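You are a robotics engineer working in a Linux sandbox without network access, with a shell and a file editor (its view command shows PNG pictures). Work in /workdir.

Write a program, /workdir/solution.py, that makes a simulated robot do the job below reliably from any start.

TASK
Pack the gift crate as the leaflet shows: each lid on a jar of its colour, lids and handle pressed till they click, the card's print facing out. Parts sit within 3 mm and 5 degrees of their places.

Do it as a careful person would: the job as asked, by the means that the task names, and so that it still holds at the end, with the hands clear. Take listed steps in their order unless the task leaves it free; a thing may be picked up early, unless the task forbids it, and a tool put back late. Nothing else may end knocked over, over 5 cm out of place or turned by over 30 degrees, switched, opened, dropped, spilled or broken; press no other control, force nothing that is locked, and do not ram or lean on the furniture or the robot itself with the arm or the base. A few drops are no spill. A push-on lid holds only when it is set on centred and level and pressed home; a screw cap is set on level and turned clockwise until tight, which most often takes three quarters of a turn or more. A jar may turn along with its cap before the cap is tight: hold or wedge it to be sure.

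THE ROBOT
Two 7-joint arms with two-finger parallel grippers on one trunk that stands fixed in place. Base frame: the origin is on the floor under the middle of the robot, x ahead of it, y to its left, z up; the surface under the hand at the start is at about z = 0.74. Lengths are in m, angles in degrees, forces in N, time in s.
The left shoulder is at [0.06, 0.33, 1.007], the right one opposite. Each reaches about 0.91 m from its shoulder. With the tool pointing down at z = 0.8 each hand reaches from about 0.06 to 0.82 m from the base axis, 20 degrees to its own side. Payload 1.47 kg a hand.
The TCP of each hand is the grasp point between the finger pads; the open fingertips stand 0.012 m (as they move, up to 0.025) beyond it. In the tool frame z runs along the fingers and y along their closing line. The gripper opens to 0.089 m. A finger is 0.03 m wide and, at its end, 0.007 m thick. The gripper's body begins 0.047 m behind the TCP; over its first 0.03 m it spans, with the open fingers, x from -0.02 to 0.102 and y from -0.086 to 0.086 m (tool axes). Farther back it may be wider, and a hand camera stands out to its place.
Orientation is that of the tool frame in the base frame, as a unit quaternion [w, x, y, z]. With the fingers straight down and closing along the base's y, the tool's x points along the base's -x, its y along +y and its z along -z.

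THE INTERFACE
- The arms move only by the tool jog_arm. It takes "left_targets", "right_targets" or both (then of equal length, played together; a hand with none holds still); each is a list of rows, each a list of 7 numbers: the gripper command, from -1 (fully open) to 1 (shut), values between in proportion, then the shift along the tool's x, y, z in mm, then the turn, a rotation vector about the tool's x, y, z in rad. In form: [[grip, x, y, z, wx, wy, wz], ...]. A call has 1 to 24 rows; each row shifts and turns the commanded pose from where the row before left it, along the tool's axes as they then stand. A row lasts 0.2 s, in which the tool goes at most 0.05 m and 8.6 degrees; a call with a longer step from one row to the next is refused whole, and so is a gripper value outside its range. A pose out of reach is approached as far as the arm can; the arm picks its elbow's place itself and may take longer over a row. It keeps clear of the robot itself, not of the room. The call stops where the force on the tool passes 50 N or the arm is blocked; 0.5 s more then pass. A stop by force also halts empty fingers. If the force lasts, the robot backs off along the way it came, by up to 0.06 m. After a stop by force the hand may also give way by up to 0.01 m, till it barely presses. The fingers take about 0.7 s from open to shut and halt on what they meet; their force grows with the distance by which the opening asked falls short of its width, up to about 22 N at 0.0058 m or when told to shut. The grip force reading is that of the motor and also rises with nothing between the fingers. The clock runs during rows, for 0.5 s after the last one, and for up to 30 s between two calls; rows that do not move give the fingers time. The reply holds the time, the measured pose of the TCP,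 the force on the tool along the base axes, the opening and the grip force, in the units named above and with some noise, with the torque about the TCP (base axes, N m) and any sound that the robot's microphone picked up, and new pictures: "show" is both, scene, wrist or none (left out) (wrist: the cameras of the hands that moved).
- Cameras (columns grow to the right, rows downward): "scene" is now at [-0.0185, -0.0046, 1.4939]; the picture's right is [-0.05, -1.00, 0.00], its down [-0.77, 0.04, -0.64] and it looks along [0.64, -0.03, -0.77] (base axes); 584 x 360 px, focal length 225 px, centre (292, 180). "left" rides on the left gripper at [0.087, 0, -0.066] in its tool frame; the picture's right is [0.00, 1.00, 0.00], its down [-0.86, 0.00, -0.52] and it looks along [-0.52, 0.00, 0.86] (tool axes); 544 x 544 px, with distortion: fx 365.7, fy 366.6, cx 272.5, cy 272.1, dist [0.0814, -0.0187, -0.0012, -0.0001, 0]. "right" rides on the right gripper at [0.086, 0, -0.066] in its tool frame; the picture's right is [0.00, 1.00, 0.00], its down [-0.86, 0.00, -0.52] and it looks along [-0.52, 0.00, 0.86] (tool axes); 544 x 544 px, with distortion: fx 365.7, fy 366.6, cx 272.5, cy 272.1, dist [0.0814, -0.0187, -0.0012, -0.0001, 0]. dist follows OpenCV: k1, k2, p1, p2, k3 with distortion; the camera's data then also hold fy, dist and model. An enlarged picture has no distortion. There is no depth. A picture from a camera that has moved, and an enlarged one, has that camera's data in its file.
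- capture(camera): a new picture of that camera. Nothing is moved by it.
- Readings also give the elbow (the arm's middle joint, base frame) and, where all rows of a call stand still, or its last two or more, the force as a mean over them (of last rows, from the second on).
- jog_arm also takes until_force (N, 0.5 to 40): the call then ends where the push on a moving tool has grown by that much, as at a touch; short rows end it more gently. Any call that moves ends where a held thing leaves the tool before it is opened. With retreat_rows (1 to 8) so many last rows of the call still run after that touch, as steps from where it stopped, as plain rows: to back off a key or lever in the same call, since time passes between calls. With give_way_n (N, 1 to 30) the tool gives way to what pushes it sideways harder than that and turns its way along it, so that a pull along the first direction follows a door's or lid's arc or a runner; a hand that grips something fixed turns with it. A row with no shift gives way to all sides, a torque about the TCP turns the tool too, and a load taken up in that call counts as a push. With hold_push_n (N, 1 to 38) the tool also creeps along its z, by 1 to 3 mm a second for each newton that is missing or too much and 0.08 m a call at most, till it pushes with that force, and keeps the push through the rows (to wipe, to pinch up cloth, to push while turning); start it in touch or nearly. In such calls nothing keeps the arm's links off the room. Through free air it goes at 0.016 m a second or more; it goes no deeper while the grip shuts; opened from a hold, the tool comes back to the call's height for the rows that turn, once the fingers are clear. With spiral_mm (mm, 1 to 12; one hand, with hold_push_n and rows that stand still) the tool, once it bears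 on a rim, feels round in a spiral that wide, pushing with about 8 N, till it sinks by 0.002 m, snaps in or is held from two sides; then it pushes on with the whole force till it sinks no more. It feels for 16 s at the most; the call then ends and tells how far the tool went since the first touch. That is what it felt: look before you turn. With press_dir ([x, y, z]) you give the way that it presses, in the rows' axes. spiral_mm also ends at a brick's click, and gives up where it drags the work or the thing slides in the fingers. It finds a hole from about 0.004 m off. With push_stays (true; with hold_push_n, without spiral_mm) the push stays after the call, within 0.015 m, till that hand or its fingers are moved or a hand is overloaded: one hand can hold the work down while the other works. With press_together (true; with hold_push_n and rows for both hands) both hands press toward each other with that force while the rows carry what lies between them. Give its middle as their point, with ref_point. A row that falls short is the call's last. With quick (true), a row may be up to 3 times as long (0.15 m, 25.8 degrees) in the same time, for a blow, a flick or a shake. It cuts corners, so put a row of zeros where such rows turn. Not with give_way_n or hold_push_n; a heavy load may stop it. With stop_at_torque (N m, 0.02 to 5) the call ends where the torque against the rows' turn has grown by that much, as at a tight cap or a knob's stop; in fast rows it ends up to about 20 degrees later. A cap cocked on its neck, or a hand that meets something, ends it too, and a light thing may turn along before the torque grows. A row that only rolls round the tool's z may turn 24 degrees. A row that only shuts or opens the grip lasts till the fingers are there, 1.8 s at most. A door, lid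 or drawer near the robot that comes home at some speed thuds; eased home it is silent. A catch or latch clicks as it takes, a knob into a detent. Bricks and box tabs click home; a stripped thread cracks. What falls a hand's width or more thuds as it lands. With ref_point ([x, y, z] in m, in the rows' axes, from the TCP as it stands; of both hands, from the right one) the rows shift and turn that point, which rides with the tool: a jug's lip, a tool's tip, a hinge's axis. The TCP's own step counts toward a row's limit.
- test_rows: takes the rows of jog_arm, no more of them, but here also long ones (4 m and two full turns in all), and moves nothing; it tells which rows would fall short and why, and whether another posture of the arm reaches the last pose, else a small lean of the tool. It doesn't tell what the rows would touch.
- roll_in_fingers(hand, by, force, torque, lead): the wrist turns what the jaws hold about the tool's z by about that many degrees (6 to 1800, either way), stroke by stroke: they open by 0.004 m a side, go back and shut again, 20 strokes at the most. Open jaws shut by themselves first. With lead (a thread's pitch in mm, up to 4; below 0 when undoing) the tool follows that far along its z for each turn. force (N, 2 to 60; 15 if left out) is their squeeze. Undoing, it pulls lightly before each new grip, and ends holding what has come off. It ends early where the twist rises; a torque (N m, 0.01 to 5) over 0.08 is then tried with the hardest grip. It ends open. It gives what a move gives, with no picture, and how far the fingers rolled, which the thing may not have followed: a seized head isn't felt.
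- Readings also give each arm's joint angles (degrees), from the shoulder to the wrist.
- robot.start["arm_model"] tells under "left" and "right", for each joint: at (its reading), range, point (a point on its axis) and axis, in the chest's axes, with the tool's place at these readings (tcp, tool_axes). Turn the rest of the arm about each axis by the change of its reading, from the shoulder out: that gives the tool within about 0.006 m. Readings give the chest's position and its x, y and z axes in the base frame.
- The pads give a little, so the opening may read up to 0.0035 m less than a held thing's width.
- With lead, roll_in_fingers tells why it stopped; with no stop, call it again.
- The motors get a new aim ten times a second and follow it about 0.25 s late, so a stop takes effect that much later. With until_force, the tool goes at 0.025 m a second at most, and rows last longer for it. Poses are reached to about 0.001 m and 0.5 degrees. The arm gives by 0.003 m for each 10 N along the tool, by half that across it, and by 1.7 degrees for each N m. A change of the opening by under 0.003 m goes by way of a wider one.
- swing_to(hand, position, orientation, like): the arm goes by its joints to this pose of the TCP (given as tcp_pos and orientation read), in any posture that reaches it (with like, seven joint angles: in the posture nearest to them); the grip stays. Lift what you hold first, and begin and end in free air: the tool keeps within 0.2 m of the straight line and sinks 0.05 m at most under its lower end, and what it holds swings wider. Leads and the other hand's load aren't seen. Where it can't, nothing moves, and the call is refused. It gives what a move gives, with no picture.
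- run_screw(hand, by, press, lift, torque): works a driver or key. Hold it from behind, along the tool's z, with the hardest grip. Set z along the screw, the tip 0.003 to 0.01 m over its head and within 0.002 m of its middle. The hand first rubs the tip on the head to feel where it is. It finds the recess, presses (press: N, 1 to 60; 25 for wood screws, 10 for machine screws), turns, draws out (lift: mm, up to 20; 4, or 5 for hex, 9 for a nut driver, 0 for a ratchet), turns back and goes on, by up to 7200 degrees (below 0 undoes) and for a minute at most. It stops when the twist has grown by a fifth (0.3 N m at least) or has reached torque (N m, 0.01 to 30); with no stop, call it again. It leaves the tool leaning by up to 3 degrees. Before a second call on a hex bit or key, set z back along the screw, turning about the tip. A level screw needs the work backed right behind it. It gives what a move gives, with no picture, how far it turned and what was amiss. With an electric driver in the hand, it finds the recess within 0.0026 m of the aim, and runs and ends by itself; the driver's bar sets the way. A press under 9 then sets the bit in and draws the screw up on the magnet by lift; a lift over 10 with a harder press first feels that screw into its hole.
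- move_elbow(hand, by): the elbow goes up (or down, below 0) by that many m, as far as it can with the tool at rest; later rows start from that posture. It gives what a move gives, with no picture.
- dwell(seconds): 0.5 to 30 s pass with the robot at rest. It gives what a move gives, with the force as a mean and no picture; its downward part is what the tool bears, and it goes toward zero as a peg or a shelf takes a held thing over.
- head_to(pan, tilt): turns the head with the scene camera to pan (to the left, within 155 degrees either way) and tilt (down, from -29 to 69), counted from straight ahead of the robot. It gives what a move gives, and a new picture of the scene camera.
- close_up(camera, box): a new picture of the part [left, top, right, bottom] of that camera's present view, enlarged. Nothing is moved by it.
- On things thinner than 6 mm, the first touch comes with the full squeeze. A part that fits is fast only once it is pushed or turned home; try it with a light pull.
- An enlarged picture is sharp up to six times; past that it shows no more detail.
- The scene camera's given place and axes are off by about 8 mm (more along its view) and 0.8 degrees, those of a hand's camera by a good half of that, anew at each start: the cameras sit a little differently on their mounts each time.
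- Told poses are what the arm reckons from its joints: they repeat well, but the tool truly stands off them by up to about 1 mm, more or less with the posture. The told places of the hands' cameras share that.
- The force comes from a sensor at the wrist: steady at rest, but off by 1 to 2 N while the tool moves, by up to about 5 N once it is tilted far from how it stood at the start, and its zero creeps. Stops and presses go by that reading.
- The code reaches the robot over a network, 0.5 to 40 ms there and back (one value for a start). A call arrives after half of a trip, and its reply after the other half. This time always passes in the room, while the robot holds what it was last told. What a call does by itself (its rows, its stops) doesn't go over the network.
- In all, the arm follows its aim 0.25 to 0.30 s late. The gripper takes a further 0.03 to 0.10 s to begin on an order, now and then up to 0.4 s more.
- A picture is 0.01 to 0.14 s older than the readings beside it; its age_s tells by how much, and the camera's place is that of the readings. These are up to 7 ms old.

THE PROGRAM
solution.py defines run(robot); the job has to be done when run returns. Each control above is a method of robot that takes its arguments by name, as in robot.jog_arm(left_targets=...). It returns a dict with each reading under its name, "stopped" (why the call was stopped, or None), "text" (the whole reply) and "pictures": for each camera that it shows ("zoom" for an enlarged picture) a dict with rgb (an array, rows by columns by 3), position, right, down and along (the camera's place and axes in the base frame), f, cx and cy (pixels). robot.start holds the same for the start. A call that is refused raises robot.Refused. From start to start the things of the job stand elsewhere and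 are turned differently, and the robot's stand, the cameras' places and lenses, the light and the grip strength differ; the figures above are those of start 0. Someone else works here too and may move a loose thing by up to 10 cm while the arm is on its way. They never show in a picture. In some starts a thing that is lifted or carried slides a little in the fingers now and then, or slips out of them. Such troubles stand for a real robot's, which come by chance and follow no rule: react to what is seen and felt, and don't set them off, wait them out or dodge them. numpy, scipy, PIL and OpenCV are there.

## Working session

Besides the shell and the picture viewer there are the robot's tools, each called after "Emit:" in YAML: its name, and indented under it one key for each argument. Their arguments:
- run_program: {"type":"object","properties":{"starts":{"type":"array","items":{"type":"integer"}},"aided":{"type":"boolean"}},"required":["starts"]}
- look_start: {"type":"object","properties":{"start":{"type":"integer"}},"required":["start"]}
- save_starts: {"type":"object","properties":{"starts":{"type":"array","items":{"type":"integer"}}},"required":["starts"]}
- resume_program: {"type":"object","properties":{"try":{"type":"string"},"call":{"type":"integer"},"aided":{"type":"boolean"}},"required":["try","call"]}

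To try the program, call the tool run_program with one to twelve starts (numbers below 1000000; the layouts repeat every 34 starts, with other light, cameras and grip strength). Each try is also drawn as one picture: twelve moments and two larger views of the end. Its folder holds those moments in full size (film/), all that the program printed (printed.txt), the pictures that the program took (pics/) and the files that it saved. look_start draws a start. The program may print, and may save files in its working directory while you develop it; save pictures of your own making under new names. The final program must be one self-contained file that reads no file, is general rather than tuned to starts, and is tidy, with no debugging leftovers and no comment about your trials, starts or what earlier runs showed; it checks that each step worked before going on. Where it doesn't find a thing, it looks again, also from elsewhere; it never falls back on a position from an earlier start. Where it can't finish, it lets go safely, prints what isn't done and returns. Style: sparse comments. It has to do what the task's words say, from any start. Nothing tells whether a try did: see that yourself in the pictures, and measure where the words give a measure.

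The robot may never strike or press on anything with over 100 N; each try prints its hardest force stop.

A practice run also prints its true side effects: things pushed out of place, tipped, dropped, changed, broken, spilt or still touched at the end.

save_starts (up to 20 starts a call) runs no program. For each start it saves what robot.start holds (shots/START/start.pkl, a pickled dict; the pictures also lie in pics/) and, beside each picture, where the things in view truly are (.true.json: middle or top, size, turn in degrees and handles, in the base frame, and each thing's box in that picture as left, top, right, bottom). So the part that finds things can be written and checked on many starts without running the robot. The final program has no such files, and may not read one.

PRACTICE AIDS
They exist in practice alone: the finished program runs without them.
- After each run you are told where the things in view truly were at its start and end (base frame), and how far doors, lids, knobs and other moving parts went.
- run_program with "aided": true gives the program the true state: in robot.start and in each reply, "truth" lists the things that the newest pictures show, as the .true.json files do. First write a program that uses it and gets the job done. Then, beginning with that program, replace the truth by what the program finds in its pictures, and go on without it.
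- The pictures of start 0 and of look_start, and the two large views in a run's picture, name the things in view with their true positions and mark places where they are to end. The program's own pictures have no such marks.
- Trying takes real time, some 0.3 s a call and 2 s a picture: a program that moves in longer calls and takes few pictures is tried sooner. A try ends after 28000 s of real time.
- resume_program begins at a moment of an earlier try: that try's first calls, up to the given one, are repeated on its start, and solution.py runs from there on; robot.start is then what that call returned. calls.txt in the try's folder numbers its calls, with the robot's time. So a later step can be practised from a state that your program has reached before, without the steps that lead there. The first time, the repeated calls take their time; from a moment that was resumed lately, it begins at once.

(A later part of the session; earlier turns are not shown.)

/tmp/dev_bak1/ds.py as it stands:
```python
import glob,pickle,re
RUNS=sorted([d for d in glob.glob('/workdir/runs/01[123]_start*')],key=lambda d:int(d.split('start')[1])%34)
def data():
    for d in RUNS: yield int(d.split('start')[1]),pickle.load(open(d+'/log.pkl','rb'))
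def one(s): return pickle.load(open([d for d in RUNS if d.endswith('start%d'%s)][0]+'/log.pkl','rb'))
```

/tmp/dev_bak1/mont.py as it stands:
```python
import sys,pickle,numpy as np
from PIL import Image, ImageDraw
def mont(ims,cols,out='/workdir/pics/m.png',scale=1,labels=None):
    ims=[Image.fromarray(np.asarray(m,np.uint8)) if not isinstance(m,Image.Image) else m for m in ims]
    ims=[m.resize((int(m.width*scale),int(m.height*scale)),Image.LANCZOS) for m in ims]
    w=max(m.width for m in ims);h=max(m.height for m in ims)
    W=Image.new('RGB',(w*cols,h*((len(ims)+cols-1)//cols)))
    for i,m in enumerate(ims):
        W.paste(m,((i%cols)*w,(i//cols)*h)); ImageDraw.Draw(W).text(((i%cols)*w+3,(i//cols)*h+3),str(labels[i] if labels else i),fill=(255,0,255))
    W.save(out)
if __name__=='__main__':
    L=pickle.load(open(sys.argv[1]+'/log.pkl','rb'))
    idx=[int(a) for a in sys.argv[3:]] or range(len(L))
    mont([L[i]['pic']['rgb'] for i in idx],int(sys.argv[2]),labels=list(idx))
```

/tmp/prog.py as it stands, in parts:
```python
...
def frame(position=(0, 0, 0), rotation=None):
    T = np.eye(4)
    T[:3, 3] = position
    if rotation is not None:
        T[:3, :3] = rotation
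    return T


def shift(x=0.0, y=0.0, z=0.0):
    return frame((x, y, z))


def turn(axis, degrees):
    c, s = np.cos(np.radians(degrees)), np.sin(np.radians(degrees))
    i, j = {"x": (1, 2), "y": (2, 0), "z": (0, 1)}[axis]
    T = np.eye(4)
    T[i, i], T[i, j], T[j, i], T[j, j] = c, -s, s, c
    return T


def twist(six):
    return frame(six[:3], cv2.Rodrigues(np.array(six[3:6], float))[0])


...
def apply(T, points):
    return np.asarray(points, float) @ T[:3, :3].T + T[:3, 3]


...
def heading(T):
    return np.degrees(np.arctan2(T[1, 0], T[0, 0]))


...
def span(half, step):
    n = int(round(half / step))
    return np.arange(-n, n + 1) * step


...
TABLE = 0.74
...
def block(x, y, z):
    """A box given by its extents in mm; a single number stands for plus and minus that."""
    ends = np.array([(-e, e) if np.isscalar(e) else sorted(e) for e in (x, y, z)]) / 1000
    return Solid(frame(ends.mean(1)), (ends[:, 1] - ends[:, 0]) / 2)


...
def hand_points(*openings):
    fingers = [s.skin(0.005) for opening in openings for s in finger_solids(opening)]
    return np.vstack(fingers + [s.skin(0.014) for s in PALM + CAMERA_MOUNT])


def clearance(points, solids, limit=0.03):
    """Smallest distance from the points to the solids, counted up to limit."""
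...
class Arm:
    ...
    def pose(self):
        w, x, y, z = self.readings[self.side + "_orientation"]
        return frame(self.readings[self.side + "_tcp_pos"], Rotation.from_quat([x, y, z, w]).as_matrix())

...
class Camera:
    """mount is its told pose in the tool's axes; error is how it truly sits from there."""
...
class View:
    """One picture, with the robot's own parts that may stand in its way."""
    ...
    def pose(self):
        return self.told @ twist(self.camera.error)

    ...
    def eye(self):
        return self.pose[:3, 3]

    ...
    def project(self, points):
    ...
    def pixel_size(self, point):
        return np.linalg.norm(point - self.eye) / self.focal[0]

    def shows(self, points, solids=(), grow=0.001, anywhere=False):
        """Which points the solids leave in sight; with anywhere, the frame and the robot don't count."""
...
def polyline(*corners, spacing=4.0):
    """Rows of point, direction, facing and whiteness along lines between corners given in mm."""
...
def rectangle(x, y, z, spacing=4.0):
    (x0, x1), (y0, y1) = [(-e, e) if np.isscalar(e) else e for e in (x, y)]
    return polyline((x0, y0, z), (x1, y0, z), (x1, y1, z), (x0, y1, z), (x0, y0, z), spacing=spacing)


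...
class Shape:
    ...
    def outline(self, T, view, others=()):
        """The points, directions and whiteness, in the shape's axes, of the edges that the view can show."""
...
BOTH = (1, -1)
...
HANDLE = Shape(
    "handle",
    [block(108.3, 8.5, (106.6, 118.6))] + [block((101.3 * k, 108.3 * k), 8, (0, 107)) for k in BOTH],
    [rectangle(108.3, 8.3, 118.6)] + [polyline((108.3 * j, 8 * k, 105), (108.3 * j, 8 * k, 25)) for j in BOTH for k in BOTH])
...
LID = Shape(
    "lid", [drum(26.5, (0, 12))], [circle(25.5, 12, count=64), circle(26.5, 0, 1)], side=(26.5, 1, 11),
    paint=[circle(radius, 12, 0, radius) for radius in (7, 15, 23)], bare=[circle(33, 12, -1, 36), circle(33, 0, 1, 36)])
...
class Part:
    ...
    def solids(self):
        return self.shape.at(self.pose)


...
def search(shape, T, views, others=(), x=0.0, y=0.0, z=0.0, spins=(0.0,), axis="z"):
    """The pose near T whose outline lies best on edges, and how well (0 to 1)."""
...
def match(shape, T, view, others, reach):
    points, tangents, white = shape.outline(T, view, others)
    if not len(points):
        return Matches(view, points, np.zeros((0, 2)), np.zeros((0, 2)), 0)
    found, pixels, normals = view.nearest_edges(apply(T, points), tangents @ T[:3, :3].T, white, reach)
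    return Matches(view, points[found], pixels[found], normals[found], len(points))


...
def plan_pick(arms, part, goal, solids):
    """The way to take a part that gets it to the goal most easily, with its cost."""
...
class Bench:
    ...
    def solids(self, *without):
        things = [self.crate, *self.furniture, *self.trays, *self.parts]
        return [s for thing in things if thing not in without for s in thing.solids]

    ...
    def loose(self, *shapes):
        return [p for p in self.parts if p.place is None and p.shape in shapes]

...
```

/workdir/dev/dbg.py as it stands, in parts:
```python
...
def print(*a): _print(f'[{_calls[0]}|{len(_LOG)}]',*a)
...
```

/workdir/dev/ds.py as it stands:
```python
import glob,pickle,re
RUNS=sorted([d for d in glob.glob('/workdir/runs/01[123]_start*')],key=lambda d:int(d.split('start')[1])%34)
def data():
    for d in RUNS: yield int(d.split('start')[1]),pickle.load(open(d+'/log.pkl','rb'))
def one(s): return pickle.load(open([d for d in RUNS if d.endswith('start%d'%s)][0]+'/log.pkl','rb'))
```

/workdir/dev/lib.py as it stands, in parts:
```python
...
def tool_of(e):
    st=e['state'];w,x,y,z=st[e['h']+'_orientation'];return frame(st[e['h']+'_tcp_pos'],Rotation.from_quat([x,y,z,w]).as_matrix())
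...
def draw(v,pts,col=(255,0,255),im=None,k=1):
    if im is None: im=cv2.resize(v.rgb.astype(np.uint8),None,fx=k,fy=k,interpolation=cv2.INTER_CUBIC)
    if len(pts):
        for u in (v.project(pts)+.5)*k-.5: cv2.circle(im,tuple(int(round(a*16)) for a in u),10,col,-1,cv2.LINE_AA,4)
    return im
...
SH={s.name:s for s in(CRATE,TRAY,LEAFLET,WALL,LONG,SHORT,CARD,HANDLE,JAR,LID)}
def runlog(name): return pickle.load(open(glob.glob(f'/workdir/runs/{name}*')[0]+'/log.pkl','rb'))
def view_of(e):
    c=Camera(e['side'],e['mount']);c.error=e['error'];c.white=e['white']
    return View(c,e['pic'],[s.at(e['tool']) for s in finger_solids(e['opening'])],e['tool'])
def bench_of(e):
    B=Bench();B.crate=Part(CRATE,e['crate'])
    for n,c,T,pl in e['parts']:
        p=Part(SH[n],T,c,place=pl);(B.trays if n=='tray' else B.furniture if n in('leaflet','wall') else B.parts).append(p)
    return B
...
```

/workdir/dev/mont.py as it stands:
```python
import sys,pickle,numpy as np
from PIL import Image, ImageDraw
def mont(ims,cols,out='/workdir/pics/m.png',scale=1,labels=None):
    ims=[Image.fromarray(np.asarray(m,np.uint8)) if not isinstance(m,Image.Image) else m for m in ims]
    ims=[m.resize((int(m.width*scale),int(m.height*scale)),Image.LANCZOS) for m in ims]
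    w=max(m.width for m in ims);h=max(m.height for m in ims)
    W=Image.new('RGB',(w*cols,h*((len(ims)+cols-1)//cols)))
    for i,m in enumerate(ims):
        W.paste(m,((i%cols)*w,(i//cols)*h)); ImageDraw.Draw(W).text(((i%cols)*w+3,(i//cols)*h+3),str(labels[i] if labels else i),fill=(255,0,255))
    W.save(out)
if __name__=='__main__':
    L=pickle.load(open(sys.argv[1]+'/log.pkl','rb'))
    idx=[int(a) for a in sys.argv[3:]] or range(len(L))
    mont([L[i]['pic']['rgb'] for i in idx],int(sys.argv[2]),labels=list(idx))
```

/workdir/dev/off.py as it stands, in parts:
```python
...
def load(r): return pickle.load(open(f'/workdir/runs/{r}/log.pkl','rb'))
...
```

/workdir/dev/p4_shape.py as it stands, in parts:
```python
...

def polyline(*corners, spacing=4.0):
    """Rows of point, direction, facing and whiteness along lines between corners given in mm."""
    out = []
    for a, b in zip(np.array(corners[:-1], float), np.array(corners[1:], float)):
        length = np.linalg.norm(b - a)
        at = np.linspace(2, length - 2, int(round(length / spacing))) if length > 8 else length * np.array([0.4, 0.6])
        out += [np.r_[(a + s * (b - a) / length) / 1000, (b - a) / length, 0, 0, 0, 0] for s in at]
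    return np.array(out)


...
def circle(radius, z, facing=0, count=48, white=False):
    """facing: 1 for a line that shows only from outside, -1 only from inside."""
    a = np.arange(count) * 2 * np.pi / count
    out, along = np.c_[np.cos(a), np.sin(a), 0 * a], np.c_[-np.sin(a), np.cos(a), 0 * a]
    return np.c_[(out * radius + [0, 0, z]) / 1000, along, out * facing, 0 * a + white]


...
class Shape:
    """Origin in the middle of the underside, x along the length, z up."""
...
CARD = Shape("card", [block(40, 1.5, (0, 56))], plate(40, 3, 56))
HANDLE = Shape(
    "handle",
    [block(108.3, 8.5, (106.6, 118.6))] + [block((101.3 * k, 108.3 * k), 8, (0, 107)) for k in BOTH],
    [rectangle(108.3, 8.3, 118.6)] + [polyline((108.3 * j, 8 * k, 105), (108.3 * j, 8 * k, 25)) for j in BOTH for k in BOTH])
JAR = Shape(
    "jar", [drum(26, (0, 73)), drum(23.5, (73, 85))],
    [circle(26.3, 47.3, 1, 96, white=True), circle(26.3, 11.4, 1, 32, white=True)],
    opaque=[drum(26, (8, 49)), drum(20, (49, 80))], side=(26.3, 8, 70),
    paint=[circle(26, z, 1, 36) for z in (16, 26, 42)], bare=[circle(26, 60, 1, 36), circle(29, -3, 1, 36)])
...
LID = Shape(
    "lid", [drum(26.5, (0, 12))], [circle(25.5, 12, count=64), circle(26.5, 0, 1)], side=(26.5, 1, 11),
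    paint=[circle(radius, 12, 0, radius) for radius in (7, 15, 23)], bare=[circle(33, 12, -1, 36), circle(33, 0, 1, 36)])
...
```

```bash
cd /workdir/dev; ls ../runs/018_start11 ../runs/018_start11/pics | tail -20; python - <<'E'
from lib import *
L=runlog('018_start11');E=runlog('017_start11')
e0=[e for e in E if e['side']=='left'][-1];ims=[]
for e in L:
    print([(t['name'],t['centre'],t['size'],t['yaw'],t['tilt'],t['foot_top_z']) for t in e['truth'] if 'crate' in t['name']])
    if e['h']=='left':
        c=Camera('left',e0['mount']);c.error=e0['error'];v=View(c,e['pic'],[],tool_of(e))
        T=shift(.596,-.0585,TABLE+.0158)@turn('z',-90)
        ims.append(draw(v,apply(T,HANDLE.outline(T,v)[0])))
    else: ims.append(e['pic']['rgb'])
mont(ims,2)
E
```

```text
../runs/018_start11:
calls.txt
film
film.png
log.pkl
pics
printed.txt
solution.py

../runs/018_start11/pics:
784_left.json
784_left.png
786_left.json
786_left.png
787_zoom.json
787_zoom.png
790_left.json
790_left.png
[('gift crate', [0.592, -0.059, 0.764], [0.228, 0.146, 0.048], -90.0, 0, [0.74, 0.788])]
[('gift crate', [0.592, -0.059, 0.764], [0.228, 0.146, 0.048], -90.0, 0, [0.74, 0.788])]
[('gift crate', [0.592, -0.059, 0.764], [0.228, 0.146, 0.048], -90.0, 0, [0.74, 0.788])]
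[('gift crate', [0.592, -0.058, 0.764], [0.228, 0.146, 0.048], -90.0, 0, [0.74, 0.788])]
```

View /workdir/pics/m.png

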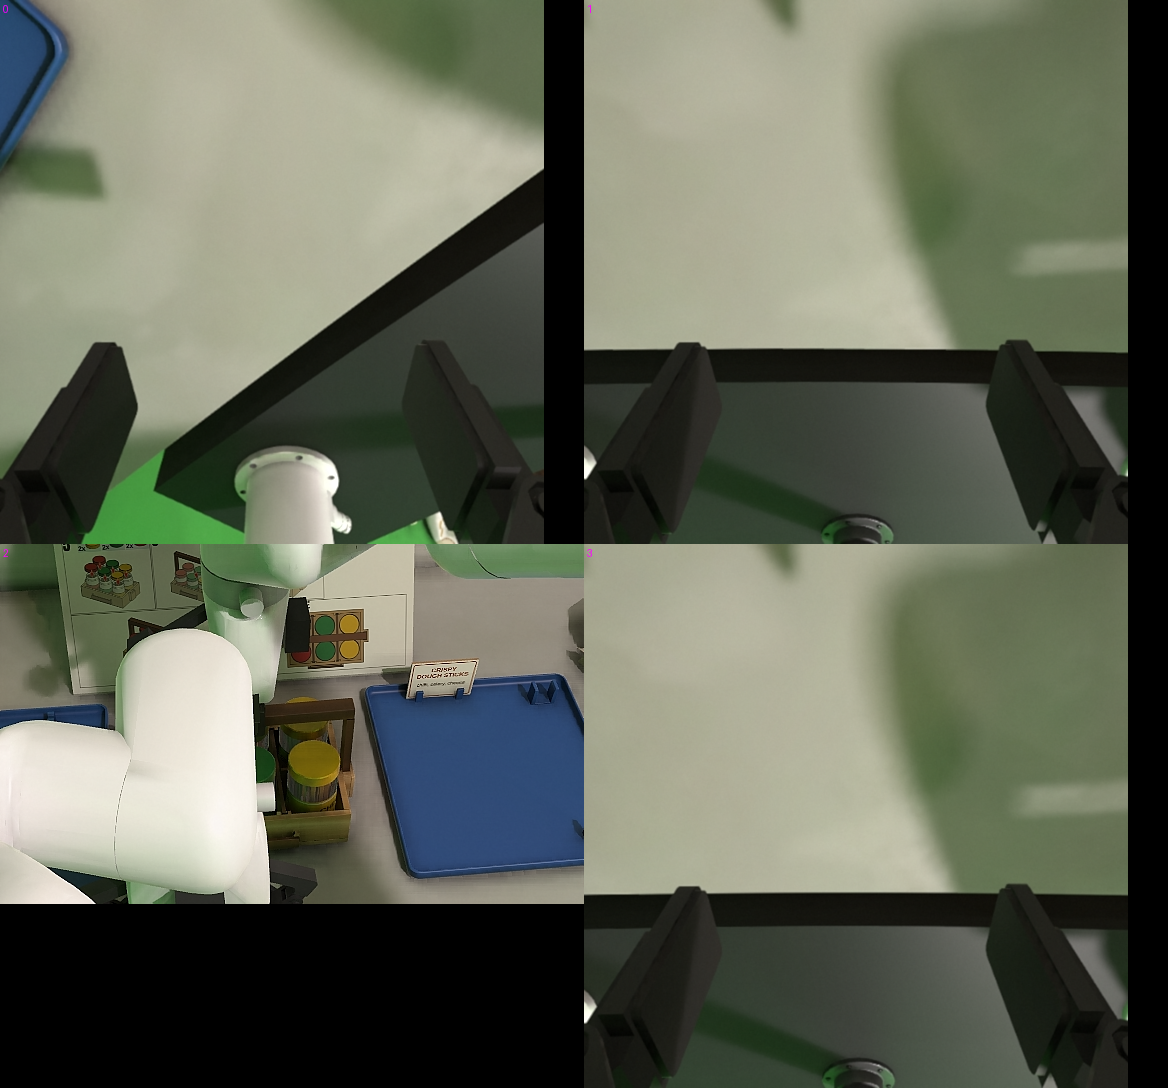

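```bash
cd /workdir/dev; ls -ld --time-style=full-iso ../runs/01[678]_*/{solution.py,film.png} | awk '{print $7,$9}' | cut -c1-8,19-; python - <<'E'
from lib import *
k=0
for d in sorted(glob.glob('/workdir/runs/01[1-7]_*')):
    try:L=pickle.load(open(d+'/log.pkl','rb'))
    except: continue
    for i,e in enumerate(L):
        for t in e.get('truth') or []:
            if 'handle' in t['name'] and k<8: print(d[-12:],i,t);k+=1
print([len(e['truth']) for e in runlog('017_start11')][:60])
E
```

```text
00:00:00 ../runs/016_start11/film.png
14:04:37 ../runs/016_start11/solution.py
00:00:00 ../runs/016_start3/film.png
14:04:36 ../runs/016_start3/solution.py
00:00:00 ../runs/017_start0/film.png
15:08:58 ../runs/017_start0/solution.py
00:00:00 ../runs/017_start1/film.png
15:09:33 ../runs/017_start1/solution.py
00:00:00 ../runs/017_start11/film.png
15:08:58 ../runs/017_start11/solution.py
00:00:00 ../runs/017_start12/film.png
15:08:58 ../runs/017_start12/solution.py
00:00:00 ../runs/017_start4/film.png
15:09:35 ../runs/017_start4/solution.py
00:00:00 ../runs/017_start7/film.png
15:08:58 ../runs/017_start7/solution.py
00:00:00 ../runs/018_start11/film.png
15:46:56 ../runs/018_start11/solution.py
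[16, 16, 16, 16, 16, 16, 16, 16, 16, 16, 16, 16, 16, 16, 16, 16, 16, 16, 16, 16, 16, 16, 16, 16, 16, 16, 16, 16, 16, 16, 16, 16, 16, 16, 16, 16, 16, 16, 16, 16, 16, 16, 16, 16, 16, 16, 16, 16, 16, 16, 16, 16, 16, 16, 16, 16, 16, 16, 16, 16]
```

```bash
cd /workdir/dev; cat > t2.py <<'E'
from lib import *
T=shift(.61,-.428,.746);ims=[]
lines=np.vstack([rectangle(108.5,9,120,3)]+[polyline((108.5*j,8*k,108),(108.5*j,8*k,0),spacing=3) for j in BOTH for k in BOTH]+[polyline((101.5*j,8*k,108),(101.5*j,8*k,0),spacing=6) for j in BOTH for k in BOTH])[:,:3]
cand=[]
for n in ('017_start11','017_start0','016_start11','017_start7'):
  for i,e in enumerate(runlog(n)[:50]):
    if i<8: continue
    v=view_of(e)
    for j in BOTH:
      for z in (.11,.02):
        p=apply(T,[[.105*j,0,z]])
        if v.shows(p)[0] and np.abs(v.project(p)[0]-272).max()<215: cand.append((v.pixel_size(p[0]),n,i,j,z,v))
cand.sort(key=lambda c:c[0])
sel=[c for c in cand if c[4]>.1][:4]+[c for c in cand if c[4]<.1][:2]
for s,n,i,j,z,v in sel:
    print(n,i,j,z,round(s*1000,2))
    im=draw(v,apply(T,lines),k=4);c=v.project(apply(T,[[.105*j,0,z]]))[0].round().astype(int);h=55;ims.append(im[(c[1]-h)*4:(c[1]+h)*4,(c[0]-h)*4:(c[0]+h)*4])
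mont(ims,3)
E
python t2.py
```

```text
017_start0 15 -1 0.11 0.55
017_start0 25 1 0.11 0.76
017_start0 12 1 0.11 0.76
017_start7 27 1 0.11 0.82
016_start11 43 1 0.02 0.61
017_start11 41 1 0.02 0.61
```

View /workdir/pics/m.png

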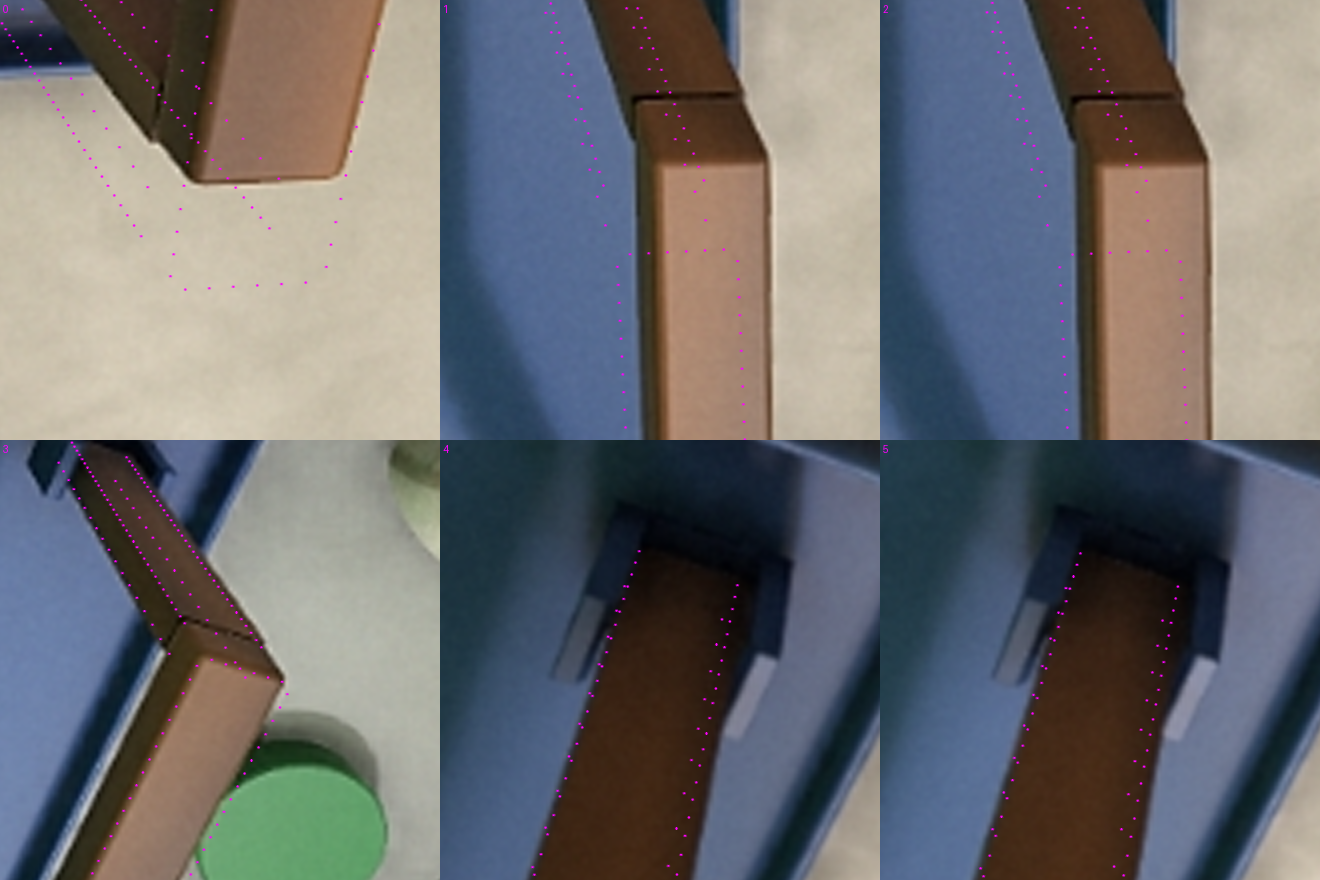

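```bash
cd /workdir/dev; python - <<'E'
def sub(f,a,b,c=1):
    s=open(f).read();assert a in s,(f,a);open(f,'w').write(s.replace(a,b,c))
sub('p4_shape.py','def polyline(*corners, spacing=4.0):','def polyline(*corners, spacing=4.0, facing=(0, 0, 0)):')
sub('p4_shape.py','(b - a) / length, 0, 0, 0, 0]','(b - a) / length, facing, 0]')
sub('p4_shape.py','along, out * facing, 0 * a + white]','along, out * facing + [0, 0, 0.3 * (facing < 0)], 0 * a + white]')
sub('p4_shape.py','1 for a line that shows only from outside, -1 only from inside.','1 for a line that shows on the side toward the eye, -1 on the other side.')
sub('p4_shape.py','[circle(25.5, 12, count=64), circle(26.5, 0, 1)]','[circle(25.5, 12, 1), circle(26.5, 0, 1), circle(26.5, 11, -1, 64)]')
sub('p4_shape.py','circle(26.3, 11.4, 1, 32, white=True)]','circle(26.3, 11.4, 1, 32, white=True), circle(26.3, 50, -1, 40)]')
E
cat > t2.py <<'E'
from lib import *
from scipy.optimize import least_squares
L=runlog('017_start11')
for i in range(53,70):
    e,n=L[i],L[i+1];t=[t for t in e['truth'] if 'crate' in t['name']][0];C=frame((*t['centre'][:2],TABLE))@turn('z',t['yaw'])@shift(0,.0036,0)
    print(i,e['tag'],(C[:2,3]*1000).round(0),t['yaw'],'est',(n['crate'][:2,3]*1000).round(1),round(heading(n['crate']),1))
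def handle(l,h,w,wl,li,lo,t):
    lines=[polyline((-l,w*k,h),(l,w*k,h),facing=(0,-k,.3)) for k in BOTH]+[polyline((-l,w*k,h-t),(l,w*k,h-t),facing=(0,k,0)) for k in BOTH]
    lines+=[polyline((l*j,-8,h),(l*j,8,h),spacing=2) for j in BOTH]+[polyline((u*j,wl*k,100),(u*j,wl*k,25),spacing=6) for j in BOTH for k in BOTH for u in (li,lo)]
    return Shape('handle',[block(l,w,(h-t,h))]+[block((li*k,lo*k),wl,(0,h-t)) for k in BOTH],lines)
P0=np.array([108.5,119,9,9,101.5,108.5,12])
for n in ('017_start11','017_start0','017_start7','017_start12','017_start4'):
    E=runlog(n);T=[p for p in bench_of(E[30]).parts if p.shape is HANDLE][0].pose
    V=[view_of(e) for e in E[:45]];V=[v for v in V if v.shows(apply(T,HANDLE.skin)).mean()>.4 and v.pixel_size(T[:3,3]+[0,0,.1])<.0011]
    P=P0.copy();T0=T=search(handle(*P),T,V,(),.006,.006,0,span(1,.5))[0];q=np.zeros(6)
    for reach in (3,2,1.5):
        sh=handle(*P);lines=np.vstack(sh.lines);J=[(np.vstack(handle(*(P+1e-4*d)).lines)[:,:3]-lines[:,:3])/1e-4 for d in np.eye(7)];M=[]
        for v in V:
            m=match(sh,T,v,(),reach);idx=[np.linalg.norm(lines[:,:3]-p,axis=1).argmin() for p in m.points];M.append((m,np.array([j[idx] for j in J])))
        def f(x):
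            TT=T0@twist(x[7:]*[1e-3,1e-3,0,.01,0,.01])
            return np.concatenate([((m.view.project(apply(TT,m.points+np.tensordot(x[:7],j,1)))-m.pixels)*m.normals).sum(1) for m,j in M if len(m.points)])
        r=least_squares(f,np.r_[np.zeros(7),q],loss='cauchy',f_scale=.5);P=P+r.x[:7];q=r.x[7:];T=T0@twist(q*[1e-3,1e-3,0,.01,0,.01])
    card=[t for t in E[9]['truth'] if 'card' in t['name']][0]
    print(n,len(V),P.round(1),'lean',np.degrees(q[3]*.01).round(2),T[:2,3].round(4),round(heading(T),2),card['centre'],card['yaw'],'share',(np.abs(r.fun)<1).mean().round(2))
E
python t2.py
```

```text
53 fetch [595. -61.] -90.0 est [595.2 -61. ] -89.9
54 line_up [595. -61.] -90.0 est [595.5 -60.8] -89.9
55 line_up [595. -61.] -90.0 est [595.5 -61. ] -89.9
56 line_up [595. -61.] -90.0 est [595.5 -61.1] -89.9
57 line_up [595. -61.] -90.0 est [595.5 -61.2] -89.9
58 line_up [595. -61.] -90.0 est [595.3 -61. ] -89.9
59 line_up [595. -61.] -90.0 est [595.4 -60.7] -89.8
60 line_up [595. -61.] -90.0 est [595.4 -61. ] -89.8
61 line_up [595. -61.] -90.0 est [595.4 -61.1] -89.9
62 line_up [595. -61.] -90.0 est [595.5 -60.4] -90.1
63 look_at [595. -61.] -90.0 est [595.5 -60.4] -90.1
64 line_up [595. -61.] -90.0 est [595.6 -60.9] -89.8
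65 line_up [596. -59.] -90.0 est [596.1 -59.5] -89.7
66 line_up [595. -59.] -90.0 est [596.3 -59.7] -89.6
67 line_up [595. -59.] -90.0 est [595.9 -59.7] -89.5
68 line_up [595. -59.] -90.0 est [596.  -59.5] -89.6
69 line_up [593. -58.] -89.0 est [594.2 -58.9] -89.4
017_start11 1 [ 516.3 -594.4  243.4   23.   260.9  279.6 -354.4] lean -40.62 [ 0.6822 -0.6573] 0.49 [0.732, -0.304, 0.774] -90.0 share 0.91
017_start0 5 [108.6 118.4   8.5   8.9 101.5 109.6  12.7] lean -0.02 [ 0.6233 -0.4314] -1.33 [0.748, -0.31, 0.774] -91.0 share 0.99
017_start7 2 [101.9 133.2   7.7   8.4  95.5 103.   13.2] lean -0.06 [ 0.6219 -0.4203] -0.01 [0.732, -0.304, 0.774] -90.0 share 0.98
017_start12 4 [130.4  67.6  10.   10.3 121.9 132.   17.4] lean 0.09 [ 0.6241 -0.5029] 0.13 [0.782, -0.354, 0.774] -90.0 share 0.95
017_start4 6 [108.3 119.2   8.6   8.8 101.7 109.4  11.6] lean -0.16 [ 0.6099 -0.3281] 0.03 [0.732, -0.204, 0.774] -90.0 share 0.94
```

```bash
cd /workdir/dev; python - <<'E'
def between(f,a,b,new):
    s=open(f).read();i=s.index(a);j=s.index(b,i);open(f,'w').write(s[:i]+new+s[j:])
between('p4_shape.py','HANDLE = Shape(','JAR = Shape(','''HANDLE = Shape(
    "handle",
    [block(109, 9, (107, 119))] + [block((101.5 * k, 109.5 * k), 9, (0, 107)) for k in BOTH],
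    [line for k in BOTH for line in (polyline((-108, 8.7 * k, 119), (108, 8.7 * k, 119), facing=(0, -k, 0.3)),
                                     polyline((-108, 8.7 * k, 107), (108, 8.7 * k, 107), facing=(0, k, 0)),
                                     polyline((108.5 * k, -8, 119), (108.5 * k, 8, 119), spacing=1.5))]
    + [polyline((u * j, 8.9 * k, 102), (u * j, 8.9 * k, 25), spacing=6) for u in (101.5, 109.5) for j in BOTH for k in BOTH])
''')
E
cat > t2.py <<'E'
from lib import *
ims=[]
for n,i in (('017_start0',19),('017_start0',29),('017_start1',14),('017_start1',16),('017_start7',11),('017_start7',58),('016_start3',11),('017_start4',13)):
    e=runlog(n)[i];v=view_of(e);T=e['tool']@e['grasp'];im=draw(v,apply(T,SH[e['load'][0]].outline(T,v)[0]),(0,255,255),k=2)
    ims.append(im[:800,544-100:544+100])
mont(ims,8)
E
python t2.py
```

```text
(no output)
```

View /workdir/pics/m.png

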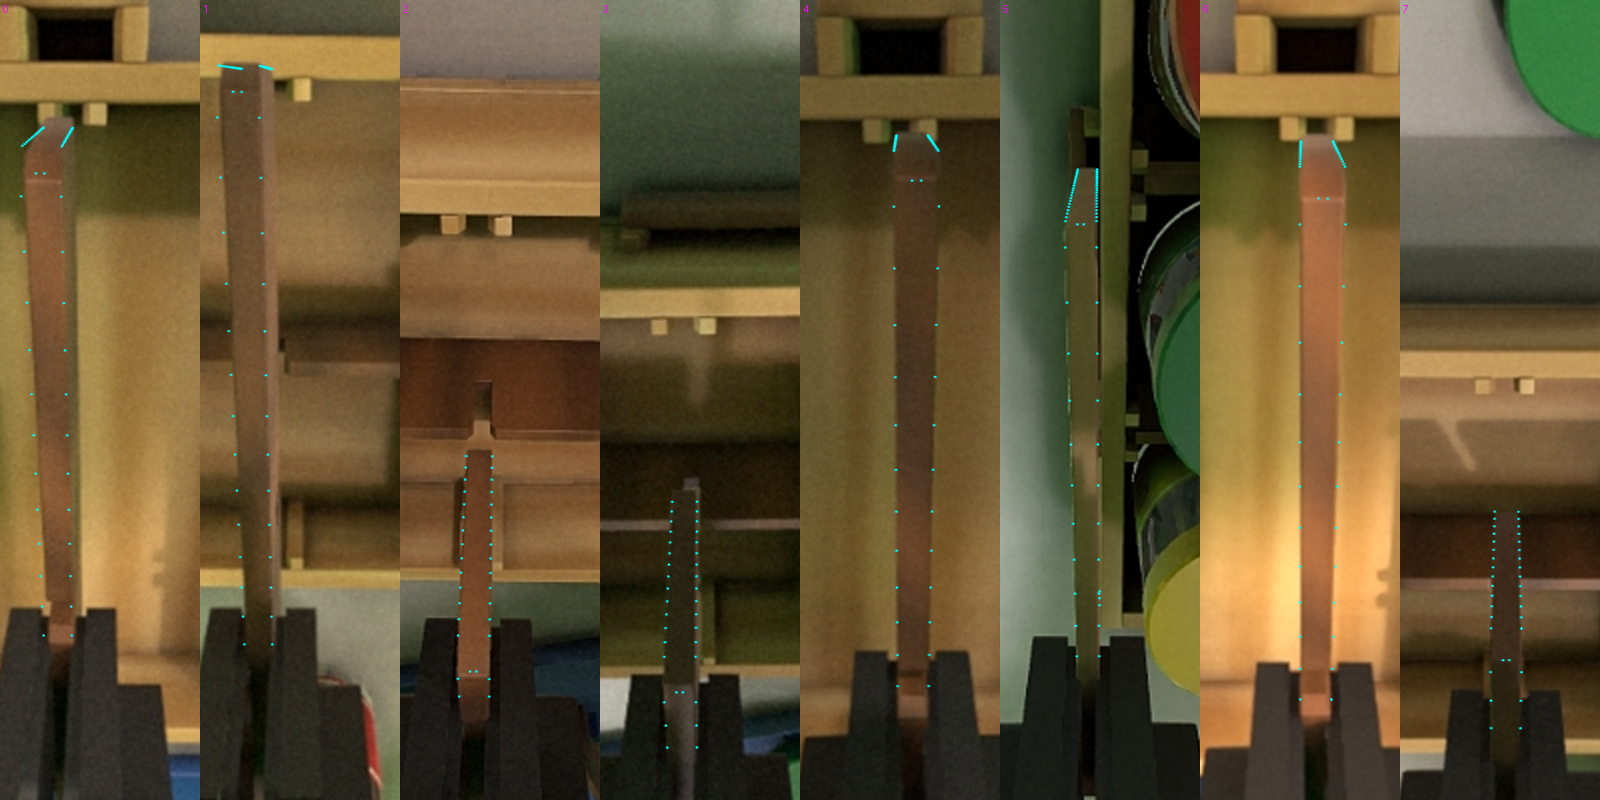

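```bash
cd /workdir/dev; cat >> lib.py <<'E'
class FR:
    start={'arm_model':{'left':{'point':[[.06,.33,0]]},'right':{'point':[[.06,-.33,0]]}}}
def fake_arms():
    rd={'chest position':[0,0,1.007],'left_orientation':[0,0,1,0],'right_orientation':[0,0,1,0],'left_tcp_pos':[.4,.2,1],'right_tcp_pos':[.4,-.2,1],'left_width':.088,'right_width':.088}
    return [Arm(FR,s,rd) for s in('left','right')]
E
cat > t2.py <<'E'
from lib import *
L=runlog('017_start12')
for i in (32,33): print([t['centre'] for t in L[i]['truth'] if 'cheese' in t['name']])
e=L[37];B=bench_of(e);p=min(B.loose(LID),key=lambda p:np.linalg.norm(p.pose[:2,3]-e['tool'][:2,3]));arms=fake_arms();arms[1].aim=e['tool']
cost,pick=plan_pick(arms,p,B.crate.pose@shift(-.064,.032,.083),B.solids(p));print(cost,p.pose[:3,3],pick.pose[:3,3],[q.pose[:3,3] for q in B.loose(HANDLE)])
for h in np.arange(0,.14,.015): print(round(h,3),round(clearance(apply(shift(z=h)@pick.pose,hand_points(.068)),B.loose(HANDLE)[0].solids)*1000,1),end=' | ')
E
python t2.py; sed -n 122,128p ../runs/017_start0/calls.txt; sed -n 295,301p ../runs/017_start7/calls.txt
```

```text
[[0.433, 0.286, 0.782], [0.6, -0.13, 0.789]]
[[0.352, 0.299, 0.782], [0.6, -0.13, 0.789]]
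4.508717446701635 [ 0.5728 -0.4035  0.744 ] [ 0.5728 -0.4035  0.7683] [array([ 0.6599, -0.4777,  0.746 ])]
0.0 6.8 | 0.015 -2.6 | 0.03 -6.0 | 0.045 -4.7 | 0.06 1.6 | 0.075 10.0 | 0.09 16.7 | 0.105 16.7 | 0.12 20.6 | 0.135 29.6 | 122 206.4 s jog_arm
123 207.1 s jog_arm
124 209.1 s jog_arm
125 210.0 s jog_arm
126 211.1 s jog_arm
127 212.1 s jog_arm
128 213.2 s jog_arm
295 452.8 s jog_arm
296 453.6 s jog_arm
297 454.4 s jog_arm
298 455.2 s jog_arm
299 456.9 s jog_arm
300 459.5 s jog_arm
301 460.9 s jog_arm
```

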